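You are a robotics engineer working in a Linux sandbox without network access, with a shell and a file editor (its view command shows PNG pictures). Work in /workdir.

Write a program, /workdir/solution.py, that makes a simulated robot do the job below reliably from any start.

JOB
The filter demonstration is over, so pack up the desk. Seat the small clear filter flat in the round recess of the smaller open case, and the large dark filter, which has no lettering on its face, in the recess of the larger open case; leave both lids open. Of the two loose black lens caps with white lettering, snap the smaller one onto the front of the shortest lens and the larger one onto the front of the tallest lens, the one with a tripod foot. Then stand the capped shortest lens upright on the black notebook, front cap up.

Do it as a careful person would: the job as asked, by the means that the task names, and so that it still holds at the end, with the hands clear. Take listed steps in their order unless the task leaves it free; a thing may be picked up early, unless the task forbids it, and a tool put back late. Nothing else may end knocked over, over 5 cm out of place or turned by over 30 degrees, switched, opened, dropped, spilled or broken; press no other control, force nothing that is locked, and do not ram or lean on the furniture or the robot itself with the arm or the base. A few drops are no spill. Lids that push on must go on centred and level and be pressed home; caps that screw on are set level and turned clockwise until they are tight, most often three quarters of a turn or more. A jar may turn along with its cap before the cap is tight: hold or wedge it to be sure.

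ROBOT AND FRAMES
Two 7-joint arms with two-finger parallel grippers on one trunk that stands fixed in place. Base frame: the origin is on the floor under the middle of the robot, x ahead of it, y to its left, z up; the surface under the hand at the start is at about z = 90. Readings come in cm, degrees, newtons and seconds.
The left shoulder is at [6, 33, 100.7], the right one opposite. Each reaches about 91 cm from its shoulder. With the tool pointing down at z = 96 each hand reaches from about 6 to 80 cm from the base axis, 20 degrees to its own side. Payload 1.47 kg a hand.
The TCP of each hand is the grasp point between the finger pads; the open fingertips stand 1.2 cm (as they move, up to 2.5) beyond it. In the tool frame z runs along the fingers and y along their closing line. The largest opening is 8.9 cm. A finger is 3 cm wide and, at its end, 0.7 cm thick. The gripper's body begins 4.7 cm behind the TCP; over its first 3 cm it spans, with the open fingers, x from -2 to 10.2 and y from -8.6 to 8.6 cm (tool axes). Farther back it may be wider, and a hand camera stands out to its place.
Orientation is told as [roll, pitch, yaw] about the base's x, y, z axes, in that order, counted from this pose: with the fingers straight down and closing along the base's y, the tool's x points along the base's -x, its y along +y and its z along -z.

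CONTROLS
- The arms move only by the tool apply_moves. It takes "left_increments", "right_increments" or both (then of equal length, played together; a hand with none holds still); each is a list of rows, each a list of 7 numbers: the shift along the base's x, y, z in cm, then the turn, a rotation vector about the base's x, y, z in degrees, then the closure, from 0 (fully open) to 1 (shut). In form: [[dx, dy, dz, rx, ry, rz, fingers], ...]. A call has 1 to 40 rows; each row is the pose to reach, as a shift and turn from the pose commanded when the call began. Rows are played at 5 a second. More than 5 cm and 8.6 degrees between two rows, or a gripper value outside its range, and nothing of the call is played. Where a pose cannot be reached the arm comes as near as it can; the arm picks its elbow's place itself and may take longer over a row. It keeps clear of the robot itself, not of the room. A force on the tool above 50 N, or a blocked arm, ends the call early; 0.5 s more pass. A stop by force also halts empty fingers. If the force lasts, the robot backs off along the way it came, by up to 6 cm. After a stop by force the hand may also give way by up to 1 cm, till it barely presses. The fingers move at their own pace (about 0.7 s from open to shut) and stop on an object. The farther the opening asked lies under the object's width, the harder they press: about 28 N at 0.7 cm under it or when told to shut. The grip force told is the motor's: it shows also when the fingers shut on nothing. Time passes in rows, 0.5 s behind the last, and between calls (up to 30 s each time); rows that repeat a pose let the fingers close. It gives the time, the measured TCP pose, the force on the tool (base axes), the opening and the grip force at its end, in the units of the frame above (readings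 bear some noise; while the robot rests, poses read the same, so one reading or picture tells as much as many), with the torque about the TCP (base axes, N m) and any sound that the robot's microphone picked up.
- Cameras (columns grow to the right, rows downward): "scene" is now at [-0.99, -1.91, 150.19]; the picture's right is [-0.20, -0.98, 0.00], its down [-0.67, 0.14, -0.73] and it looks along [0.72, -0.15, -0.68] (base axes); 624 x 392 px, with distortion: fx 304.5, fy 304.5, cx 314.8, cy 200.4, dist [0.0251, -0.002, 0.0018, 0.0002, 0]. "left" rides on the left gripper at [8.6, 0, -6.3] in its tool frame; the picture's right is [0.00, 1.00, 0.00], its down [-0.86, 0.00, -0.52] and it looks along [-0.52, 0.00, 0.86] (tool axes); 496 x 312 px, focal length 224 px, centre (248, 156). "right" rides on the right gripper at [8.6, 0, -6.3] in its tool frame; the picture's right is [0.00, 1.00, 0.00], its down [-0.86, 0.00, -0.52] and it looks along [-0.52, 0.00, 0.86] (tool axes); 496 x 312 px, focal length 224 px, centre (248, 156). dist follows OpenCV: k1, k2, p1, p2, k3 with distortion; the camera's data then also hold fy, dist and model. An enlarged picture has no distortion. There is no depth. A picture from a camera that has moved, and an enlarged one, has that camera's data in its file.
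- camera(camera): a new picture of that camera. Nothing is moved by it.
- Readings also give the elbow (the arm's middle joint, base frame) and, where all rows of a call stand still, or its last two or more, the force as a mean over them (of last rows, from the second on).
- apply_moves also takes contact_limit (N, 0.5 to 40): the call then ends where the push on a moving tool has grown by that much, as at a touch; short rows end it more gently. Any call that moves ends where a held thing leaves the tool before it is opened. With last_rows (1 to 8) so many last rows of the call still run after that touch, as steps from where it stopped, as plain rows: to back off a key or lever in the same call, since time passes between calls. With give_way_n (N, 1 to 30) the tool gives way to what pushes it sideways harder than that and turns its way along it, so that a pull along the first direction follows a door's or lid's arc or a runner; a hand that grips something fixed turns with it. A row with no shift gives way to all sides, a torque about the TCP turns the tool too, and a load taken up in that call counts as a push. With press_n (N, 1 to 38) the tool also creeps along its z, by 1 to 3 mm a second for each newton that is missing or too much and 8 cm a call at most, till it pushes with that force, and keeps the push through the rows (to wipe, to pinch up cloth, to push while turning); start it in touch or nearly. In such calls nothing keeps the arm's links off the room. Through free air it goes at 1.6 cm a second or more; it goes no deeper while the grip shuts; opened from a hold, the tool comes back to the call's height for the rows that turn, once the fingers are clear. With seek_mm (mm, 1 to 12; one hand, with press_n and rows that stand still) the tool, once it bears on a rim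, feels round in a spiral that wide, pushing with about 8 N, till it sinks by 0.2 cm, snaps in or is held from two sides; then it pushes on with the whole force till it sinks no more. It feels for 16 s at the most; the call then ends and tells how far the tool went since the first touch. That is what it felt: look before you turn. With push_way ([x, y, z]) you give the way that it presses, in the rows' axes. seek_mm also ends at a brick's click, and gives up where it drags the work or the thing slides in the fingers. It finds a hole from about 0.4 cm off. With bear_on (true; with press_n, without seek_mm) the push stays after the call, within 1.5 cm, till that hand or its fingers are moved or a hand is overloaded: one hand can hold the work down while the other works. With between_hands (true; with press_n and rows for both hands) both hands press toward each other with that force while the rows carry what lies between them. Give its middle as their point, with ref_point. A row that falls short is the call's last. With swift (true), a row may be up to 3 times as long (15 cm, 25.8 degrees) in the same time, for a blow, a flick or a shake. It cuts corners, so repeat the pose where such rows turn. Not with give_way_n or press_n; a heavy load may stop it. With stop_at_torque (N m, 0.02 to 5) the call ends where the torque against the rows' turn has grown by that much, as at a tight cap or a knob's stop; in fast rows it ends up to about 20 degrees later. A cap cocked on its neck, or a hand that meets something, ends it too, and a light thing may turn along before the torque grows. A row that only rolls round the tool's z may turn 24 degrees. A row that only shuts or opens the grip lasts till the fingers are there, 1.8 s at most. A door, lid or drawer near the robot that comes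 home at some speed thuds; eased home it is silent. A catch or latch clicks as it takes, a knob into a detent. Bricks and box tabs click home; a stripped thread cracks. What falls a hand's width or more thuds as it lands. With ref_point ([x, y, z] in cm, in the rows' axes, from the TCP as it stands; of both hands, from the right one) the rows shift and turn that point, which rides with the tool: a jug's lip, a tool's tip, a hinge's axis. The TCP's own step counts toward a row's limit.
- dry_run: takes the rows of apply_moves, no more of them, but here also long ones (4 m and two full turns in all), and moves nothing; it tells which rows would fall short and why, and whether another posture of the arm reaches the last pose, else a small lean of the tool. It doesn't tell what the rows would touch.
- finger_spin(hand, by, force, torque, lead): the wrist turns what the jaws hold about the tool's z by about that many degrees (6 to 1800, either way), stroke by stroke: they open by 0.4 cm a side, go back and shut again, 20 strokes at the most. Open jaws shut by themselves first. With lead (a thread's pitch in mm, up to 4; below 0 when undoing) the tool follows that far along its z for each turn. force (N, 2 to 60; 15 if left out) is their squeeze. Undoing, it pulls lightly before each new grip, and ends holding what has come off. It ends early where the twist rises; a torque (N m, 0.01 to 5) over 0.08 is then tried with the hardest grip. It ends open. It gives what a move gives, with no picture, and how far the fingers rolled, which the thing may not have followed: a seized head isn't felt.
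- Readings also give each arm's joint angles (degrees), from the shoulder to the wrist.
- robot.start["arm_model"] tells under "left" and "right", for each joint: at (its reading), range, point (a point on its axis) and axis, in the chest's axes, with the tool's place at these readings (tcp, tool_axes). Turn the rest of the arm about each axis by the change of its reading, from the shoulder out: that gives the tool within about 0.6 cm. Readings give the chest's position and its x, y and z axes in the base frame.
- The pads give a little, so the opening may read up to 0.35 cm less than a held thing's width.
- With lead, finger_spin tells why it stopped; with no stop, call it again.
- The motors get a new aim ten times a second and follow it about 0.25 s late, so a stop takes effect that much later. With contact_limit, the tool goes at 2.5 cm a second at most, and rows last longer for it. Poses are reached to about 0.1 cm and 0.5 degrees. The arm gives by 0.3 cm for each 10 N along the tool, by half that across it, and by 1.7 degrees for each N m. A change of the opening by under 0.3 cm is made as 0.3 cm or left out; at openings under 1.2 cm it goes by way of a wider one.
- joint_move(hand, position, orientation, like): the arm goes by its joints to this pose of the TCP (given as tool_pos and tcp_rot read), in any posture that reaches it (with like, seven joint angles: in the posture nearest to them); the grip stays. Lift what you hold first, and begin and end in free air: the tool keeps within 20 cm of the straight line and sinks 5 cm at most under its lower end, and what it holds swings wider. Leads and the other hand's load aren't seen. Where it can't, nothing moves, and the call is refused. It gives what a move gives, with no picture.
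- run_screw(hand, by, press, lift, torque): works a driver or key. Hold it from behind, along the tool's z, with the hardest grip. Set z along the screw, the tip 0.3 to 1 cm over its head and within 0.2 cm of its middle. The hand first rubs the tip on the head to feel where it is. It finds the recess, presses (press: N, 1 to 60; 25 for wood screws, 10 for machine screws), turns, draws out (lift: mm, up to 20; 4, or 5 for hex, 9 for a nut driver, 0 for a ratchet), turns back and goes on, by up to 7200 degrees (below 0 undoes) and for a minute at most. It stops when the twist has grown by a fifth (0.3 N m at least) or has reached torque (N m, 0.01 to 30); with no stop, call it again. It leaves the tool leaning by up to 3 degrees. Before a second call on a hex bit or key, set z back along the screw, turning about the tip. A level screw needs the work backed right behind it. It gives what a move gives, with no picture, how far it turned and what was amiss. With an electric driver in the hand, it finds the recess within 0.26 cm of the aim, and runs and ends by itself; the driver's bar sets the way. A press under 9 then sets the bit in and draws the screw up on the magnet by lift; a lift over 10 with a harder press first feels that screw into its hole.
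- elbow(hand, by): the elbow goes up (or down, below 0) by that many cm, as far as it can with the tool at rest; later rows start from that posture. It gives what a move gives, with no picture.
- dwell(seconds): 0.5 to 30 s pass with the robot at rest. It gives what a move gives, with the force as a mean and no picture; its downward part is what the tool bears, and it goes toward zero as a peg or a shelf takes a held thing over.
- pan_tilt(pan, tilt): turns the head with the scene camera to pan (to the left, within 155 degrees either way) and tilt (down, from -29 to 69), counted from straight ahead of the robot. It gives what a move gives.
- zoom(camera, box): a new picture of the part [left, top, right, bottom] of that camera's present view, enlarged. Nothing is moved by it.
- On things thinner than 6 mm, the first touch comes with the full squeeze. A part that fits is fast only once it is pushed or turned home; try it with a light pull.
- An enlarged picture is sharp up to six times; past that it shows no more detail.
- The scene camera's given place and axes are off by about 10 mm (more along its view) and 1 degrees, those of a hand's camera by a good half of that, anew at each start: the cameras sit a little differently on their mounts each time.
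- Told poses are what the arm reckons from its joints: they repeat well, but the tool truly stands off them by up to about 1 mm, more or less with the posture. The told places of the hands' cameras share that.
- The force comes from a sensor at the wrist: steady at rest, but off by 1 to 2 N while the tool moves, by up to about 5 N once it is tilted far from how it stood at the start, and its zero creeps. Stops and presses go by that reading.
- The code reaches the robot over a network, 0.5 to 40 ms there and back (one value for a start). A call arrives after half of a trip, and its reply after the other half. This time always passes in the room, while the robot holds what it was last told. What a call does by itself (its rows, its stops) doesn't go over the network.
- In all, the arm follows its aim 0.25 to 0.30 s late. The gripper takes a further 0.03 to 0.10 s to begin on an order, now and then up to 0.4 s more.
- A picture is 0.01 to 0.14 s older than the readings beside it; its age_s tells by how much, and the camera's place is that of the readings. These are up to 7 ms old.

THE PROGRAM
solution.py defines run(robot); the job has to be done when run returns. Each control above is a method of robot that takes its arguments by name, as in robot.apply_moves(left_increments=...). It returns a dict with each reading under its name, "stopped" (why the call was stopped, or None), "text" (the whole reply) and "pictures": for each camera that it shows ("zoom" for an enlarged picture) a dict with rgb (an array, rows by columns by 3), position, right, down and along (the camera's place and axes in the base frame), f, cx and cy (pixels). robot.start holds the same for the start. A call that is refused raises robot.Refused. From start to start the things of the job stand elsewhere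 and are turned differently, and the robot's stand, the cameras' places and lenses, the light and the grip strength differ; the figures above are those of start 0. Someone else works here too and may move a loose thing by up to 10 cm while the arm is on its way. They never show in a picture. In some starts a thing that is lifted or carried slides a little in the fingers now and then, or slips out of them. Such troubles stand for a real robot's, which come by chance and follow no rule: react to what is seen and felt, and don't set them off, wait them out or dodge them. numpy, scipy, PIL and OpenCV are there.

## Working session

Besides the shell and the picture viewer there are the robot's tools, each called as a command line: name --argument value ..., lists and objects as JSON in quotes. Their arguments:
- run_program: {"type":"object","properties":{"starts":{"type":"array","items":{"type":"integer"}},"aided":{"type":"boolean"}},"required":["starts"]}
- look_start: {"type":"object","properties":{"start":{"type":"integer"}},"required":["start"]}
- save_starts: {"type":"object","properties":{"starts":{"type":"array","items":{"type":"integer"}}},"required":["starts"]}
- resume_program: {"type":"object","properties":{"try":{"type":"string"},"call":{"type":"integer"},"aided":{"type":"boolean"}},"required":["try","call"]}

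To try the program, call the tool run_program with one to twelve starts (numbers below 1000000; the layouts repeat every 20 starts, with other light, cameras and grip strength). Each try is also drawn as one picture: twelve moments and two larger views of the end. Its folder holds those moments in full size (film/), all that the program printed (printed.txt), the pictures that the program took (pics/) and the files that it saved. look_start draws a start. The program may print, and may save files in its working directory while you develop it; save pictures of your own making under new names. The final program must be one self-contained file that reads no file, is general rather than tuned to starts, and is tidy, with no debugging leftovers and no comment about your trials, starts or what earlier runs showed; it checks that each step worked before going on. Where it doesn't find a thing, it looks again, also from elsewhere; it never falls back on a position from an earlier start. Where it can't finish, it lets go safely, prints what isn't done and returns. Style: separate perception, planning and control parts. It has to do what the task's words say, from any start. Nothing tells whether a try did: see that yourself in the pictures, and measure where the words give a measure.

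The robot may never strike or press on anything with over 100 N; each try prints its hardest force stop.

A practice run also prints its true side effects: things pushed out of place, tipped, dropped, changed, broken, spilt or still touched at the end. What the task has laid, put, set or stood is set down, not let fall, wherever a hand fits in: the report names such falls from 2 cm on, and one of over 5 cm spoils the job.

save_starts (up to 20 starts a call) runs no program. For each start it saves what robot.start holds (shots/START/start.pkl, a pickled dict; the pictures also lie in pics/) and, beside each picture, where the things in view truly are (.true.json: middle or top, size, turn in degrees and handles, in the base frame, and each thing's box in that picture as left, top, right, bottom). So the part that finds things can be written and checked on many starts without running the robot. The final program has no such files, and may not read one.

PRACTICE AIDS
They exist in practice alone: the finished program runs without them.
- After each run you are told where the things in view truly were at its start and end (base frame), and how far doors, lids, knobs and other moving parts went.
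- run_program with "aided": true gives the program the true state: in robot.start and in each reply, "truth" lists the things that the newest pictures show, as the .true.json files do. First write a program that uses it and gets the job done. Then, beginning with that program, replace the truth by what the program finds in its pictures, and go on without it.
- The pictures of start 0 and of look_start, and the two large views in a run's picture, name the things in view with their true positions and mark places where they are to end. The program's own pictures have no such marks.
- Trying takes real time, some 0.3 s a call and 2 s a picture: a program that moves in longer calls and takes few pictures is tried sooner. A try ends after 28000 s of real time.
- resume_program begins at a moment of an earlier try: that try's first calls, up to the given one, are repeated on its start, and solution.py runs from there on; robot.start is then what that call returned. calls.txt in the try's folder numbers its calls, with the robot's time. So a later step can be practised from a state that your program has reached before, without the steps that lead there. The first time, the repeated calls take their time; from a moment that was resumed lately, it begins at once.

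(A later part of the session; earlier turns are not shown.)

```bash
cd /workdir; cat src/c_plan.py
```

```text
# ======================================================================================
# Planning
# ======================================================================================

@dataclass(frozen=True)
class Obstacle:
    """An upright prism over a rectangle with rounded corners (a cylinder where half is zero)."""
    at: np.ndarray
    top: float
    radius: float = 0.0
    half: tuple = (0.0, 0.0)
    yaw: float = 0.0
    margin: float = 0.0

    def plan_distance(self, points):
        local = (points[..., :2] - self.at[:2]) @ about(UP, self.yaw)[:2, :2]
        beyond = np.abs(local) - self.half
        return np.linalg.norm(np.maximum(beyond, 0), axis=-1) + np.minimum(beyond.max(-1), 0) - self.radius

    def distance(self, points):
        side, above = self.plan_distance(points), points[..., 2] - self.top
        outside = np.hypot(np.maximum(side, 0), np.maximum(above, 0))
        return outside + np.minimum(np.maximum(side, above), 0) - self.margin


def obstacles_of(thing):
    """Prisms around a thing, grown by the doubt about its place."""
    (a, b), base = thing.half, thing.at[2] - thing.rest_height

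    def prism(x, y, top, radius=0.0, half=(0.0, 0.0)):
        middle = thing.offset(x, y)
        slope = norm(thing.up[:2]) * (radius + max(half)) - (middle - thing.at) @ thing.up
        return Obstacle(middle, base + top + slope, radius + thing.doubt, half, thing.yaw)

    if thing.kind == "case":
        return [prism(0, 0, 0.7, half=(a, b)), prism(1.5 * a, 0, 1.15, half=(a / 2 + 0.15, b)),
                prism(2.5 * a, 0, 1.5, half=(a / 2, b))]
    if thing.kind == "book":
        return [prism(0, 0, thing.shape.height, half=(a, b))]
    prisms = [prism(0, 0, thing.shape.height + CAP_HEIGHT * (thing.kind == "lens"), thing.shape.radius)]
    if thing.shape is TALL_LENS:
        prisms += [prism(5.6, 0, 8.2, 0.2, (2.1, 1.1)), prism(7.4, 0, 14.1, 0.2, (0.3, 1.8)), prism(0, 4.6, 8.0, 0.9)]
    return prisms


def footprint(thing):
    """Points that cover what a flat thing takes up on the desk."""
    if thing.kind != "case":
        return np.vstack([thing.at + share * thing.shape.radius * heading_ring(24) for share in (0.5, 1)])
    a, b = thing.half
    return thing.box(np.linspace(-a, 3 * a, 21), np.linspace(-b, b, 9), [0])


def clearance(balls, obstacles):
    """The least gap between balls (rows of x, y, z, radius) and obstacles."""
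    return min((float((o.distance(balls[:, :3]) - balls[:, 3]).min()) for o in obstacles), default=99.0)


def finger_balls(gap):
    """The fingers and their links as balls in the tool frame."""
    tip, balls = tip_reach(gap), []
    for side in (-1, 1):
        pad = gap / 2
        for x in (-1.2, -0.4, 0.4, 1.2):
            balls.append((x, side * (pad + 0.35), tip - 0.35, 0.4))
        for x in (-0.85, 0.0, 0.85):
            balls += [(x, side * (pad + 0.7), tip - back, 0.75) for back in (1.6, 2.6, 3.6)]
        for x in (-0.5, 0.5):
            balls += [(x, side * (pad + 1.2), tip - 4.5, 1.0), (x, side * (pad + 2.4), tip - 6.1, 1.1)]
        balls += [(0.0, side * min(7.7, pad + 3.8), tip - 7.6, 1.1), (0.0, side * 6.0, -7.7, 1.1)]
    return np.array(balls)


PALM_BALLS = np.array(
    [(x, y, -5.4, 0.9) for x in (-1.2, 0.5, 2.2) for y in (-4.3, -2.2, 0, 2.2, 4.3)]
    + [(x, y, z, 1.3) for z, xs in ((-7.5, (-1.3, 2.1)), (-10, (-1.8, 2.3)), (-12.5, (-2.2, 2.5)))
       for x in xs for y in (-3.9, -2, 0, 2, 3.9)]
    + [(-4.5, y, z, 1.3) for y in (-2, 0, 2) for z in (-9.1, -11)]
    + [(9.3, 0, -7.8, 2.2), (7.0, 0, -10.3, 0.9), (5.0, 0, -11.5, 0.9), (0, 4.6, -16.3, 1.2)]
    + [(0, 0, z, 3.9) for z in (-13, -15.5, -18, -21, -24.5)])


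def hand_balls(pose, gap, extra=()):
    local = np.vstack([finger_balls(gap), PALM_BALLS, np.reshape(extra, (-1, 4))])
    return np.column_stack([pose.at + local[:, :3] @ pose.axes.T, local[:, 3]])


@dataclass(frozen=True)
class Grip:
    """Where a thing sits in the hand: the middle of its underside and its up, both in the tool frame."""
    at: np.ndarray
    up: np.ndarray
    tips: float
    lean: float

    @classmethod
    def planned(cls, gap, tips, lean=0.0):
        """The fingers lean about their closing line, and their lowest corner is so high above the underside."""
        up = np.array([np.sin(np.radians(lean)), 0, -np.cos(np.radians(lean))])
        contact = np.array([-np.clip(lean / 10, -0.9, 0.9), 0, tip_reach(gap)])
        corner = np.array([-1.5 * np.sign(lean), 0, tip_reach(gap)])
        return cls(contact + ((corner - contact) @ up - tips) * up, up, tips, lean)

    def taken(self, pose, at, up):
        """The grip on a thing at a given place; the fingers centre it between them."""
        return replace(self, at=(at - pose.at) @ pose.axes * [1, 0, 1], up=up @ pose.axes)

    def thing_at(self, pose):
        return pose.at + pose.axes @ self.at, pose.axes @ self.up

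    def tool_pose(self, at, up, yaw):
        """The tool pose with a given yaw that brings the thing to a place."""
        pose = Pose(at, yaw, up)
        for _ in range(6):
            pose = replace(pose, up=unit(pose.up + up - pose.axes @ self.up))
        return pose.shifted(-pose.axes @ self.at)

    def balls(self, shape):
        """The held thing as balls in the tool frame."""
        across = np.cross([0, 1, 0], self.up)
        disc = heading_ring(20) @ [across, np.cross(self.up, across), self.up]
        return np.array([(*(self.at + z * self.up + (shape.radius - 0.3) * spoke), 0.4)
                         for z in np.arange(0.4, shape.height, 1.5) for spoke in disc])


class Kinematics:
    """One arm's joints, and the posture that it takes by itself along a row of tool poses."""
    LEAST_ELBOW = 33.0
    JOINT_MARGIN = 4.0

    def __init__(self, model, chest, chest_axes):
        self.chest, self.chest_axes = np.array(chest, float), np.array(chest_axes, float).T
        self.zero = np.array(model["at"], float)
        self.points = np.array(model["point"], float)
        self.axes = np.array([unit(a) for a in model["axis"]])
        self.tcp, self.tool_axes = np.array(model["tcp"], float), np.array(model["tool_axes"], float).T
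        self.limits = np.array(model["range"], float) + [self.JOINT_MARGIN, -self.JOINT_MARGIN]
        self.limits[3, 0] = self.LEAST_ELBOW
        self.shoulder = self.chest + self.chest_axes @ self.points[0]
        self.sense = float(np.sign(self.axes[0, 2]))

    def forward(self, joints):
        turn, shift = self.chest_axes, self.chest
        points, axes = np.empty((7, 3)), np.empty((7, 3))
        for i in range(7):
            points[i], axes[i] = turn @ self.points[i] + shift, turn @ self.axes[i]
            turn = turn @ about(self.axes[i], joints[i] - self.zero[i])
            shift = points[i] - turn @ self.points[i]
        return points, axes, turn @ self.tcp + shift, turn @ self.tool_axes

    def solve(self, joints, pose, rounds=12):
        """The joint angles for a pose that are reached with the least change, or None.

        A joint that is already beyond its limit may stay there, but go no farther."""
        joints, goal = np.array(joints, float), pose.axes
        low, high = np.minimum(self.limits[:, 0], joints), np.maximum(self.limits[:, 1], joints)
        for _ in range(rounds):
            points, axes, tcp, tool = self.forward(joints)
            error = np.r_[(pose.at - tcp) / 30, np.cross(tool.T, goal.T).sum(0) / 2]
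            if np.abs(error).max() < 1e-3:
                return joints if (joints >= low).all() and (joints <= high).all() else None
            jacobian = np.vstack([np.cross(axes, tcp - points).T / 30, axes.T])
            change = jacobian.T @ np.linalg.solve(jacobian @ jacobian.T + 1e-4 * np.eye(6), error)
            joints += np.degrees(change) * min(1.0, 0.3 / np.abs(change).max())
            if joints[3] < low[3] - 15:
                break
        return None

    def plain_yaw(self, at):
        """The yaw at which the last joint stands in the middle of its range."""
        return bearing(at - self.shoulder) + 180.0

    def elbow_up(self, pose):
        """The posture for a pose with the arm in an upright plane, or None."""
        azimuth, spin = bearing(pose.at - self.shoulder), pose.yaw - self.plain_yaw(pose.at)
        guess = np.clip([self.sense * azimuth, 0, 0, 100, 0, 80, -self.sense * spin], *self.limits.T)
        return self.solve(guess, pose, rounds=40) if abs(spin) < 180 else None

    def pose_of(self, at, axes, joints):
        up = -axes[:, 2]
        yaw = bearing(leaning(up).T @ -axes[:, 0])
        about_yaw = self.plain_yaw(at) - self.sense * joints[6]
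        return Pose(np.array(at, float), about_yaw + wrapped(yaw - about_yaw), up)

    def link_balls(self, joints):
        """Wrist, forearm and upper arm as balls in the base frame."""
        points, axes, _, tool = self.forward(joints)
        elbow, wrist, flange = points[3], points[5], points[6]
        root = wrist + axes[4] * ((elbow - wrist) @ axes[4])
        neck = flange - 7.0 * tool[:, 2]
        balls = [(*(neck + s * (wrist - neck)), 4.2) for s in (0.33, 0.66)]
        for s in np.linspace(0, 1, 12):
            across = axes[5] if s < 0.5 else axes[3]
            balls += [(*(wrist + s * (root - wrist) + y * across), 4.3 + s) for y in (-3.5, 0, 3.5)]
        balls += [(*(self.shoulder + s * (elbow - self.shoulder)), 8.0) for s in (0.3, 0.65, 1.0)]
        return np.array(balls)

    def room_along(self, joints, poses, gap, obstacles, load=(), enough=-99.0):
        """The least clearance along poses and the last posture; (-99, None) where they are out of reach."""
        room = 99.0
        column = [Obstacle(self.shoulder, self.shoulder[2] + 6, 8.0)]
        for pose in poses:
            joints = self.solve(joints, pose)
            if joints is None:
                return -99.0, None
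            hand = hand_balls(pose, gap, load)
            room = min(room, clearance(np.vstack([hand, self.link_balls(joints)]), obstacles),
                       clearance(hand, column))
            if room < enough:
                return room, None
        return room, joints


HOVER = 3.4
TOUCH_GAP = 2.5
RELEASE = 0.5
MOST_SLIDE = 4.2
GOOD_ACCESS = 3.4
TIP_HEIGHT = {"clear filter": 0.38, "dark filter": 0.38, "cap": 0.4, "lens": 4.45}
PLAY = {"case": 0.1, "lens": 0.2}


def planned_grip(thing, lean=0.0):
    tips = 0.0 if thing.face_down else TIP_HEIGHT[thing.kind] - (lean / 58) ** 2
    return Grip.planned(thing.width, max(tips, 0.08), lean)


def open_gap(thing):
    return min(FULL_GAP, thing.width + 1.4)


def seat_of(host):
    """Where the underside of a thing belongs on its host, and which way is up there."""
    height = {"case": 0.0, "lens": host.shape.height - CAP_SKIRT, "book": host.shape.height}[host.kind]
    return host.at + height * host.up, host.up


@dataclass(frozen=True)
class Station:
    """A tool pose at which the fingers work, and how good it is."""
    merit: float
    grip: Grip
    pose: Pose


class Planner:
    """Chooses from where one hand looks, how it takes hold and which way it travels."""
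    LEAST_ROOM = 0.7
    TRAVEL_ROOM = 2.0
    DETOUR_ROUNDS = 250

    def __init__(self, kinematics, desk, view_from):
        self.kinematics, self.desk, self.view_from = kinematics, desk, view_from
        self.random = np.random.default_rng(0)

    @property
    def floor(self):
        """The desk with the flat things on it."""
        return Obstacle(np.zeros(3), self.desk.height + 1.5, 500.0)

    def tall(self, *without):
        return [o for t in self.desk.present(*without) if t.kind == "lens" for o in obstacles_of(t)]

    def low(self, *without):
        return [o for t in self.desk.present(*without) if t.kind != "lens" and not t.host for o in obstacles_of(t)]

    def distance(self, at):
        return norm(flat(at - self.kinematics.shoulder))

    def station(self, grip, at, up, gap, without, yaw=None, turn_cost=0.003, extra=()):
        """The best way to bring a grip to a place (and on by the extra shifts), or None where there is no room.

        The fingers keep off the things that are not left out; they may come down on a lid if need be."""
        tall, low, plain = self.tall(*without), self.low(*without), self.kinematics.plain_yaw(at)
        lids = [o for thing in without if thing.kind == "case" for o in obstacles_of(thing)[1:]]
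        yaw, stretch, options = plain if yaw is None else yaw, max(0.0, self.distance(at) - 55) / 30, []
        for spin in range(-160, 161, 10):
            pose = grip.tool_pose(at, up, plain + spin)
            poses = [pose] + [pose.shifted(shift) for shift in extra]
            balls = np.vstack([hand_balls(p, gap) for p in poses])
            room, beside = clearance(balls, tall), clearance(balls, low)
            if room >= self.LEAST_ROOM and beside >= 0:
                merit = min(room, 3.0) - stretch + 2 * min(beside, 0.6) + 4 * np.clip(clearance(balls, lids), -0.2, 0.05)
                options.append((merit - abs(spin) / 400 - turn_cost * abs(pose.yaw - yaw), poses))
        for merit, poses in sorted(options, key=lambda option: -option[0]):
            joints = self.kinematics.elbow_up(poses[0])
            poses = poses + [p.raised(height) for height in (HOVER / 2, HOVER) for p in (poses[-1], poses[0])]
            if joints is not None and self.kinematics.room_along(joints, poses, gap, tall)[0] >= self.LEAST_ROOM:
                return Station(merit, grip, poses[0])
        return None

    def pick_station(self, thing, lean, yaw=None, turn_cost=0.003):
        return self.station(planned_grip(thing, lean), thing.at, thing.up, open_gap(thing), [thing], yaw, turn_cost)

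    def put_station(self, thing, grip, host, yaw=None):
        """A lens is held by a ring that turns, so it is best not turned on the way."""
        at, up = seat_of(host)
        inward = unit(flat(self.kinematics.shoulder - at))
        stations = (self.station(grip, at + nearer * inward, up, thing.width + RELEASE, [thing, host], yaw,
                                 0.1 if thing.kind == "lens" else 0.003)
                    for nearer in ((0, 1.5, 3) if host.kind == "book" else (0,)))
        return next(filter(None, stations), None)

    def transfer(self, thing, host, lean):
        """The station for picking up a thing that lets it be put on its host, with the merit of both, or None."""
        pick = self.pick_station(thing, lean)
        put = pick and self.put_station(thing, pick.grip, host, pick.pose.yaw)
        if put and thing.kind == "lens":
            pick = self.pick_station(thing, lean, put.pose.yaw, 0.1)
        return put and replace(pick, merit=min(pick.merit, put.merit))

    def viewpoints(self, thing, yaw, gap, load=(), heights=(7, 11, 17, 25), margin=1.5):
        """Tool poses from which the camera has a thing in plain view; those near a yaw and a height come first."""
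        plain, tall = self.kinematics.plain_yaw(thing.top), self.tall()
        outline = thing.top + (thing.shape.radius + margin) * heading_ring(16)
        yaw = plain + np.clip(yaw - plain, -160, 160)
        options = [(abs(turn) / 25 + rank + abs(x + 2) / 6 + abs(y) / 5 + lean / 8, yaw + turn, height, x, y, lean)
                   for turn in range(-320, 321, 20) if abs(yaw + turn - plain) <= 160
                   for rank, height in enumerate(heights) for x in (-2, -7, 4) for y in (0, -6, 6)
                   for lean in ((0,) if len(load) else (0, 20))]
        for _, yaw, height, x, y, lean in sorted(options):
            up = self.leaning_out(thing.top, lean)
            pose = Pose(thing.top + height * up, yaw, up)
            pose = pose.shifted(pose.axes @ [x, y, 0])
            balls, view = hand_balls(pose, gap, load), self.view_from(pose)
            if clearance(balls, tall) < self.TRAVEL_ROOM or not view.shows(outline):
                continue
            rays = view.at + np.linspace(0.15, 0.97, 16)[:, None, None] * (outline - view.at)
            hidden = (np.linalg.norm(rays[..., None, :] - balls[:, :3], axis=-1) < balls[:, 3] + 0.1).any(-1)
            hidden |= np.any([o.distance(rays) < 0 for o in self.tall(thing)], axis=0)
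            if hidden.any(0).mean() < 0.3 and self.kinematics.elbow_up(pose) is not None:
                yield pose

    def leaning_out(self, at, lean):
        return unit(UP - np.tan(np.radians(lean)) * unit(flat(at - self.kinematics.shoulder)))

    def high_pose(self, at, height=34.0, lean=0.0, farthest=45.0):
        """A pose well above everything, in the direction of a place; leaning out, the camera looks straight down."""
        shoulder = self.kinematics.shoulder
        out = unit(flat(at - shoulder))
        at = flat(shoulder) + out * np.clip(self.distance(at) - 5, 27, farthest) + (self.desk.height + height) * UP
        return Pose(at, self.kinematics.plain_yaw(at), self.leaning_out(at, lean))

    def within_reach(self, pose):
        inward = unit(flat(self.kinematics.shoulder - pose.at))
        drawn_in = (pose.shifted(step * inward) for step in range(0, 30, 3))
        return next((p for p in drawn_in if self.kinematics.elbow_up(p) is not None), pose)

    def plain_routes(self, start, goal, loaded):
        """Up, across and down.  What is carried stays low, an empty hand goes high."""
        short = norm(flat(goal.at - start.at)) < 10
        level = max(start.at[2], goal.at[2], self.desk.height + (0 if loaded or short else 11.0))
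        for z in [level] if loaded else [level, max(level, self.desk.height + 28)]:
            yield [self.within_reach(start.at_height(z)), self.within_reach(goal.at_height(z)), goal]

    def detour(self, joints, start, goal, loaded, follow):
        """Grows a tree of short random moves till the goal can be reached from one of them; waypoints or None."""
        tree = [([start], joints)]
        low, high = np.minimum(start.at, goal.at) - [16, 16, 0], np.maximum(start.at, goal.at) + [16, 16, 0]
        for share in np.linspace(0, 1, self.DETOUR_ROUNDS):
            ceiling = high + max(0, self.desk.height + 32 - high[2]) * (share ** 3 if loaded else 1) * UP
            aim = start.towards(goal, self.random.uniform())
            aim = Pose(self.random.uniform(low, ceiling), aim.yaw + self.random.uniform(-50, 50), aim.up)
            apart = [norm(path[-1].at - aim.at) + abs(path[-1].yaw - aim.yaw) / 8 for path, _ in tree]
            path, posture = tree[np.argmin(apart)]
            path = path + [path[-1].towards(aim, min(1, 9 / min(apart)))]
            posture = follow(posture, path[-2:])
            if posture is None:
                continue
            tree.append((path, posture))
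            for ending in ([goal], [goal.at_height(max(goal.at[2], path[-1].at[2])), goal]):
                if follow(posture, path[-1:] + ending) is not None:
                    path = path + ending
                    for k in range(len(path) - 2, 0, -1):
                        if follow(joints, path[:k] + path[k + 1:]) is not None:
                            del path[k]
                    return path[1:]
        return None

    def route(self, joints, start, goal, gap, load=()):
        """Waypoints that keep clear of everything, or come no nearer to it than the two ends are; or None."""
        def follow(posture, path):
            poses = between(path[0], path[1:], 2.0, 8.0)
            if all(clearance(hand_balls(pose, gap, load), obstacles) >= 0 for pose in poses):
                return self.kinematics.room_along(posture, poses, gap, obstacles, load, 0.0)[1]
            return None

        postures = [posture for posture in (joints, self.kinematics.elbow_up(goal)) if posture is not None]
        ends = np.vstack([hand_balls(pose, gap, load) for pose in (start, goal)]
                         + [self.kinematics.link_balls(posture) for posture in postures])
        for room in (self.TRAVEL_ROOM, self.LEAST_ROOM):
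            obstacles = [replace(o, margin=min(room, clearance(ends, [o]) - 0.2)) for o in self.tall() + [self.floor]]
            plain = (way for way in self.plain_routes(start, goal, len(load) > 0)
                     if follow(joints, [start] + way) is not None)
            waypoints = next(plain, None) or self.detour(joints, start, goal, len(load) > 0, follow)
            if waypoints:
                return waypoints
        return None

    def bare_stations(self, grip, gap, near, radius, yaw=None, turn_cost=0.003, shun=()):
        """Stations at places in the last wide picture with nothing but desk around them, the nearest first."""
        known = self.tall() + self.low() + list(shun)
        around = np.vstack([share * radius * heading_ring(16) for share in (0.3, 0.7, 1)])
        for at in sorted(self.desk.search.places(2.0, near, 40.0), key=lambda place: norm(flat(place - near))):
            if 25 < self.distance(at) < 66 and min(o.plan_distance(at) for o in known) > radius \
                    and self.desk.cluttered(at + around).max() < 0.5:
                station = self.station(grip, at, UP, gap, [], yaw, turn_cost)
                if station and station.merit > 3:
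                    yield station

    def level_way(self, grip, at, roll):
        """Poses in which the tool turns from upright to level, facing the other arm, and brings a grip to a place."""
        out = np.array([0.0, np.sign(self.kinematics.shoulder[1]), 0.0])
        return [grip.tool_pose(at + back * out, unit(up), 180 - roll * out[1])
                for back, up in ((16, UP), (16, UP + out), (12, out), (0, out))]

    def slide_station(self, case, shift):
        """The fingertips stand in the recess; they lean where they must."""
        stations = (self.station(Grip.planned(TOUCH_GAP, 0.0, lean), case.at, UP, TOUCH_GAP, [case],
                                 extra=(shift / 2, shift)) for lean in (0, -15, 15, -30, 30))
        return max(filter(None, stations), key=lambda s: s.merit - abs(s.grip.lean) / 15, default=None)


def room_around(desk, thing):
    """The least gap between a flat thing's footprint and each other thing's."""
    points = footprint(thing)
    return np.array([min(o.plan_distance(points).min() + other.doubt
                         for o in obstacles_of(other)[:1 if other.kind == "lens" else None])
                     for other in desk.standing(thing)])


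def helpful_slides(desk, planners, case, disc):
    """Shifts that give a case more room, to lie flat or for the hand, as (gain, shift), the best first.

    It stays within a few cm of where it was and bumps into nothing."""
    crowded = not all(desk.lies_flat(other) for other in desk.standing() if other.kind == "case")

    def worth(moved):
        stations = [planner.put_station(disc, planned_grip(disc), moved) for planner in planners]
        access = max((min(station.merit, GOOD_ACCESS) for station in stations if station), default=-2.0)
        return access + crowded * min(room_around(desk, moved).min(), 2.0)

    now, least, options = worth(case), np.minimum(room_around(desk, case) - 0.1, 0.4), []
    if now > GOOD_ACCESS - 0.6 and not crowded:
        return []
    for length, way in product((1.5, 3.0, MOST_SLIDE), heading_ring(16)):
        shift = length * way
        path = [replace(case, at=case.at + share * shift) for share in (0.5, 1.0)]
        if norm(case.slid + shift) < MOST_SLIDE + 0.01 and all((room_around(desk, p) >= least).all() for p in path) \
                and desk.cluttered(footprint(path[-1])).mean() < 0.1:
            options.append((worth(path[-1]) - now - 0.05 * length, shift))
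    return sorted((option for option in options if option[0] > 0.25), key=lambda option: -option[0])
```

```bash
cd /workdir; cat src/d_control.py src/f_job.py
```

```text
# ======================================================================================
# Control
# ======================================================================================

class Trouble(Exception):
    """A step went wrong; the job looks again and repeats it."""


class Moved(Trouble):
    """A thing is no longer where it was measured."""


class Link:
    """The robot's calls, with the newest readings and the sounds heard since they were last asked for."""

    def __init__(self, robot):
        self.robot, self.reading, self.sounds = robot, dict(robot.start), []

    def call(self, name, **arguments):
        try:
            reply = getattr(self.robot, name)(**arguments)
        except self.robot.Refused as refusal:
            raise Trouble(f"{name} was refused: {refusal}") from None
        self.reading.update(reply)
        if reply.get("heard"):
            self.sounds.append(str(reply["heard"]))
        return reply

    def heard(self):
        sounds, self.sounds = " ".join(self.sounds), []
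        return sounds


class Arm:
    """Moves one arm.  Keeps the commanded pose (aim), since rows count from it."""
    ROWS_A_CALL = 20

    def __init__(self, link, side):
        self.link, self.side = link, side
        start = link.reading
        self.kinematics = Kinematics(start["arm_model"][side], start["chest position"], start["chest axes"])
        self.aim, self.opening = self.pose, FULL_GAP
        self.dither = np.random.default_rng(0)

    def read(self, name):
        return np.array(self.link.reading[f"{self.side}_{name}"], float)

    @property
    def joints(self):
        return self.read("joint angles")

    @property
    def gap(self):
        return float(self.read("finger_gap"))

    @property
    def gripping(self):
        return self.gap > self.opening + 0.2

    @property
    def pose(self):
        axes = Rotation.from_euler("xyz", self.read("tcp_rot"), degrees=True).as_matrix() @ TOOL_DOWN
        return self.kinematics.pose_of(self.read("tool_pos"), axes, self.joints)

    def play(self, poses, **options):
        """Runs through poses; tells why it stopped, or None."""
        closure = float(np.clip(1 - self.opening / FULL_GAP, 0, 1))
        for first in range(0, len(poses), self.ROWS_A_CALL):
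            part, back = poses[first:first + self.ROWS_A_CALL], self.aim.axes.T
            rows = [[*map(float, p.at - self.aim.at),
                     *map(float, Rotation.from_matrix(p.axes @ back).as_rotvec(degrees=True)), closure] for p in part]
            reply = self.link.call("apply_moves", **{f"{self.side}_increments": rows}, **options)
            self.aim, pose = part[-1], self.pose
            if reply["stopped"] or norm(pose.at - self.aim.at) > 0.2:
                self.aim = pose if norm(pose.up - self.aim.up) > 0.015 or abs(pose.yaw - self.aim.yaw) > 1 \
                    else replace(self.aim, at=pose.at)
            if reply["stopped"]:
                return reply["stopped"]
        return None

    def move(self, *waypoints, step=4.0, rest=0):
        """Goes through free air, and rests for so many rows at each waypoint."""
        poses = [pose for start, goal in zip((self.aim,) + waypoints, waypoints)
                 for pose in between(start, [goal], step) + [goal] * rest]
        stopped = self.play(poses)
        if not stopped and norm(self.pose.at - poses[-1].at) > 0.2:
            stopped = self.play(between(self.aim, poses[-1:], min(step, 1.0)))
        if stopped or norm(self.pose.at - poses[-1].at) > 0.5:
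            raise Trouble(f"the {self.side} arm did not arrive: {stopped or 'out of reach'}")

    def swing(self, pose, joints):
        """Goes by the joints to a pose in a given posture; tells whether it got there."""
        angles = Rotation.from_matrix(pose.axes @ TOOL_DOWN).as_euler("xyz", degrees=True)
        try:
            self.link.call("joint_move", hand=self.side, position=[*map(float, pose.at)],
                           orientation=[*map(float, angles)], like=[*map(float, joints)])
        except Trouble:
            return False
        self.aim = self.pose
        arrived = norm(self.aim.at - pose.at) < 0.5
        if arrived:
            self.aim = replace(pose, yaw=self.aim.yaw + wrapped(pose.yaw - self.aim.yaw))
        return arrived

    def set_fingers(self, opening):
        self.opening = min(opening, FULL_GAP)
        self.play([self.aim] * 2)

    def touch(self, goal, force=2.0, step=0.1):
        """Creeps to a pose; tells whether it met something on the way."""
        return bool(self.play(between(self.aim, [goal], step), contact_limit=force))

    def press(self, force, against, along=np.zeros(3)):
        """Pushes on a surface with a given normal for a moment, and perhaps moves along it meanwhile."""
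        poses = between(self.aim, [self.aim.shifted(along)], 0.35)
        stopped = self.play(poses + poses[-1:] * 4, press_n=force, push_way=[*map(float, -against)])
        self.aim = replace(self.aim, at=self.pose.at)
        if stopped:
            raise Trouble(f"the {self.side} arm could not press: {stopped}")

    def settle(self, goal, sideways=0.03, height=0.04):
        """Brings the measured TCP close to the goal.  The joints move in small steps, so the aim is varied."""
        for attempt in range(25):
            error, slack = goal.at - self.pose.at, 1 + attempt / 8
            if norm(error[:2]) <= sideways * slack and abs(error[2]) <= height * slack:
                note("settled", attempt, error.round(2), level=1)
                return
            up = unit(goal.up + flat(self.dither.uniform(-0.005, 0.005, 3)))
            self.play([Pose(goal.at + np.clip(error / 2, -0.05, 0.05), goal.yaw, up)])


class Camera:
    """Takes enlarged pictures; these have no distortion."""

    def __init__(self, link, name):
        first = link.robot.start["pictures"][name]
        self.link, self.name, self.mount = link, name, Mount(first)
        self.whole = View(first, self.mount)

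    def zoom(self, points=None):
        """A picture of the part of the view that holds these points, or of all of it."""
        low, high = np.zeros(2), np.array(self.whole.size, float)
        if points is not None:
            pixels = self.whole.project(points)
            middle, half = (pixels.max(0) + pixels.min(0)) / 2, np.ptp(pixels, axis=0) / 2 + 4
            half = np.minimum(np.clip((half / high).max(), 0.06, 0.5) * high, high / 2)
            middle = np.clip(middle, half, high - half)
            low, high = middle - half, middle + half
        box = [*map(int, np.round(np.r_[low, high]))]
        return View(self.link.call("zoom", camera=self.name, box=box)["pictures"]["zoom"], self.mount)


class HandCamera(Camera):
    def __init__(self, link, arm):
        super().__init__(link, arm.side)
        self.arm, pose = arm, arm.pose
        self.offset, self.turn = (self.whole.told_at - pose.at) @ pose.axes, pose.axes.T @ self.whole.told_axes

    def from_pose(self, pose):
        """The whole view's geometry with the tool at a pose."""
        self.whole.told_at, self.whole.told_axes = pose.at + pose.axes @ self.offset, pose.axes @ self.turn
        return self.whole

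    def zoom(self, points=None):
        pose = self.arm.pose
        self.from_pose(pose)
        view = super().zoom(points)
        view.cover(finger_hulls(pose, self.arm.gap))
        return view
# ======================================================================================
# The job
# ======================================================================================

class Job:
    ATTEMPTS = 6
    LOOKOUTS = ((-35, 45), (5, 45), (45, 45), (70, 30), (-10, 30), (-60, 33))
    LEANS, STEEP_LEANS = (0, 8, 14), (22, 30, 38)

    def __init__(self, robot):
        self.link, self.desk = Link(robot), Desk()
        self.head = Camera(self.link, "scene")
        self.hands = [Hand(self.link, side, self.desk) for side in ("left", "right")]
        self.failures, self.troubled, self.misses, self.reasons = 0, False, {}, {}

    # ---- finding and measuring ----

    def use(self, hand):
        """Only one hand works at a time; the other waits at its side."""
        for other in self.hands:
            if other is not hand:
                other.park()
        return hand

    def hands_for(self, thing):
        return sorted(self.hands, key=lambda h: h.planner.distance(thing.at) + 5 * h.parked + 12 * (not h.calibrated))

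    def look_with_head(self):
        self.use(None)
        view = self.head.zoom()
        for hand in self.hands:
            arm = hand.arm
            column = [(*(arm.kinematics.shoulder - drop * UP), 8.5) for drop in (0, 8, 16, 24)]
            view.cover(ball_hulls(np.vstack([arm.kinematics.link_balls(arm.joints),
                                             hand_balls(arm.pose, arm.gap)[::3], column])))
        self.desk.take_in(view, 3.5)

    def survey(self, *wanted):
        """Looks where missing things last were, then with the head, then with each hand from several places."""
        def missing():
            return [thing.name for thing in wanted if not thing.found]

        for thing in wanted:
            if thing.lost:
                self.use(self.hands_for(thing)[0]).overview(thing.at)
        if missing():
            self.look_with_head()
        for hand, (outward, farthest) in product(self.hands, self.LOOKOUTS):
            if missing():
                self.use(hand).overview(hand.direction(outward), farthest)
        if missing():
            raise Trouble("not found: " + ", ".join(missing()))

    def ready(self, hand):
        """Puts a hand to work once the lenses in its way are known; the first time, its camera is calibrated."""
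        self.survey(self.desk["tall lens"], self.desk["short lens"])
        self.use(hand)
        if not hand.calibrated:
            def effort(thing):
                return abs(hand.planner.distance(thing.at) - 42) + 10 * self.misses.get(thing.name, 0)

            low = [t for t in self.desk.standing() if t.shape.height < 1 and t.found and not self.desk.filled(t)]
            if not low:
                raise Trouble("there is nothing to calibrate a camera on")
            target = min(low, key=lambda t: effort(t) + {"large case": 0, "small case": 8}.get(t.name, 25))
            level = min(low, key=lambda t: effort(t) + 30 * (t.kind != "cap"))
            hand.overview(target.at)
            if not self.desk.felt:
                self.desk.set_height(hand.feel_desk(target.at))
            self.misses[target.name] = self.misses.get(target.name, 0) + 1
            hand.calibrate(target, level)
            self.misses = {}
        return hand

    def measure(self, thing):
        self.survey(thing)
        first, second = self.hands_for(thing)
        hand = self.ready(second if self.failures % 3 == 2 and second.planner.distance(thing.at) < 68 else first)
        hand.overview(thing.at)
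        if thing.kind != "book":
            hand.measure(thing)
        note("yaw", thing, thing.yaw, level=1)

    # ---- making ready ----

    def get_bearings(self):
        desk = self.desk
        things = [thing for thing in desk.things if thing.name not in ("spare lens", "clear filter")]
        self.survey(*things)
        for hand in self.hands:
            if any(hand is min(self.hands, key=lambda h: h.planner.distance(thing.at)) for thing in things):
                self.ready(hand)
        self.measure(desk["tall lens"])

    def take(self, thing, stations, leans=LEANS):
        """Picks a thing up with the hand that has the best station, upright if it can; None if there is none."""
        for size in leans:
            options = [(station.merit - 0.3 * hand.parked - (not hand.calibrated), hand, station)
                       for hand, lean in product(self.hands, {-size, size}) if (station := stations(hand.planner, lean))]
            if options:
                _, hand, station = max(options, key=lambda option: option[0])
                note("plan", thing.name, hand.side, station, level=1)
                self.ready(hand).pick(thing, station)
                return hand
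        return None

    def take_anyhow(self, thing):
        hand = self.take(thing, lambda planner, lean: planner.pick_station(thing, lean), self.LEANS + self.STEEP_LEANS)
        if not hand:
            raise Trouble(f"neither hand can take the {thing.name}")
        return hand

    def turn_over(self, cap):
        """Passes a cap from one hand to the other, which lays it down the other way up."""
        meeting = np.array([42.0, 0.0, self.desk.height + 36])
        self.look_with_head()
        giver, near = self.take_anyhow(cap), (meeting + cap.at) / 2
        taker = next(hand for hand in self.hands if hand is not giver)
        taker.take_over(giver, meeting)
        giver.turn_upright()
        taker.turn_upright()
        self.use(taker).put_down(near)

    def lay_flat(self, thing):
        """Measures a thing; one that lies face down or on something else is first laid on the bare desk."""
        self.measure(thing)
        if thing.face_down:
            self.turn_over(thing)
            self.measure(thing)
        elif not self.desk.lies_flat(thing):
            self.take_anyhow(thing).put_down(thing.at)
            self.measure(thing)
        thing.fallen = False

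    def free_cases(self, *pairs):
        """Slides empty cases a little where they lie on one another or leave the hand no room."""
        for _ in range(4):
            for _, case in pairs:
                self.measure(case)
            planners = [hand.planner for hand in self.hands]
            slides = [(gain, case, shift) for disc, case in pairs
                      for gain, shift in helpful_slides(self.desk, planners, case, disc)[:6]]
            for gain, case, shift in sorted(slides, key=lambda slide: -slide[0]):
                options = [(hand, station) for hand in self.hands if (station := hand.planner.slide_station(case, shift))]
                if options:
                    hand, station = max(options, key=lambda option: option[1].merit - abs(option[1].grip.lean) / 15)
                    note("slide", case, shift.round(1), gain, hand.side, station)
                    self.ready(hand).slide(case, station, shift)
                    break
            else:
                return

    # ---- the steps ----

    def fetch(self, thing, host):
        """Brings a thing down onto its host; gives the hand that holds it there."""
        self.measure(host)
        self.lay_flat(thing)
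        hand = self.take(thing, lambda planner, lean: planner.transfer(thing, host, lean))
        if not hand:
            way = flat(host.at - thing.at)
            self.take_anyhow(thing).put_down(thing.at + min(15, norm(way)) * unit(way))
            raise Trouble(f"neither hand could take the {thing.name} straight to the {host.name}")
        hand.lower_onto(host, hand.carry_to(host))
        return hand

    def seat(self, disc, case):
        if self.failures:
            self.free_cases((disc, case))
        hand = self.fetch(disc, case)
        hand.let_go(case)
        disc.at = disc.at - 0.1 * disc.up
        riding = hand.feel_riding(disc, case)
        if riding > (0.065 if self.failures < 3 else 0.15) + 0.03 * (disc.kind == "dark filter"):
            hand.take_back(disc)
            raise Trouble(f"the {disc.name} did not lie flat in its recess")
        hand.draw_back()

    def snap_on(self, cap, lens):
        hand = self.fetch(cap, lens)
        hand.snap(lens)
        hand.let_go(lens)
        hand.draw_back()

    def stand(self, lens, book):
        hand = self.fetch(lens, book)
        hand.let_go(book)
        hand.draw_back()
        top = book.top[2] + lens.shape.height + CAP_HEIGHT
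        met = hand.feel_height(flat(lens.at) + top * UP, UP, TOUCH_GAP)
        note("lens top", met)
        hand.draw_back()
        if met is None or abs(met) > 0.3:
            lens.host, lens.lost = None, True
            raise Trouble(f"the {lens.name} does not stand capped on the {book.name}")

    def attempt(self, step, *things):
        """Repeats a step till it works; after any trouble the hands are freed and things are looked at anew."""
        self.failures = 0
        while self.failures < self.ATTEMPTS:
            try:
                for hand in self.hands if self.troubled else ():
                    hand.come_free()
                self.troubled = False
                for thing in self.desk.things:
                    if thing.fallen and self.failures:
                        self.lay_flat(thing)
                step(*things)
                return
            except Trouble as trouble:
                note("TROUBLE", trouble, level=1)
                self.reasons[things[0] if things else None] = trouble
                self.failures, self.troubled = self.failures + 1, True

    def do(self):
        desk = self.desk
        filters = [(desk["clear filter"], desk["small case"]), (desk["dark filter"], desk["large case"])]
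        caps = [(desk["small cap"], desk["short lens"]), (desk["large cap"], desk["tall lens"])]
        self.attempt(self.get_bearings)
        for name in ("large cap", "small cap", "dark filter"):
            self.attempt(self.lay_flat, desk[name])
        self.attempt(self.free_cases, *filters)
        for pair in filters:
            self.attempt(self.seat, *pair)
        for pair in caps:
            self.attempt(self.snap_on, *pair)
        if desk["small cap"].host:
            self.attempt(self.stand, desk["short lens"], desk["notebook"])
        self.attempt(self.use, None)
        for thing, host in filters + caps + [(desk["short lens"], desk["notebook"])]:
            if thing.host is not host:
                print(f"Not done: putting the {thing.name} on the {host.name}; {self.reasons.get(thing, 'not begun')}.")


def run(robot):
    Job(robot).do()
```

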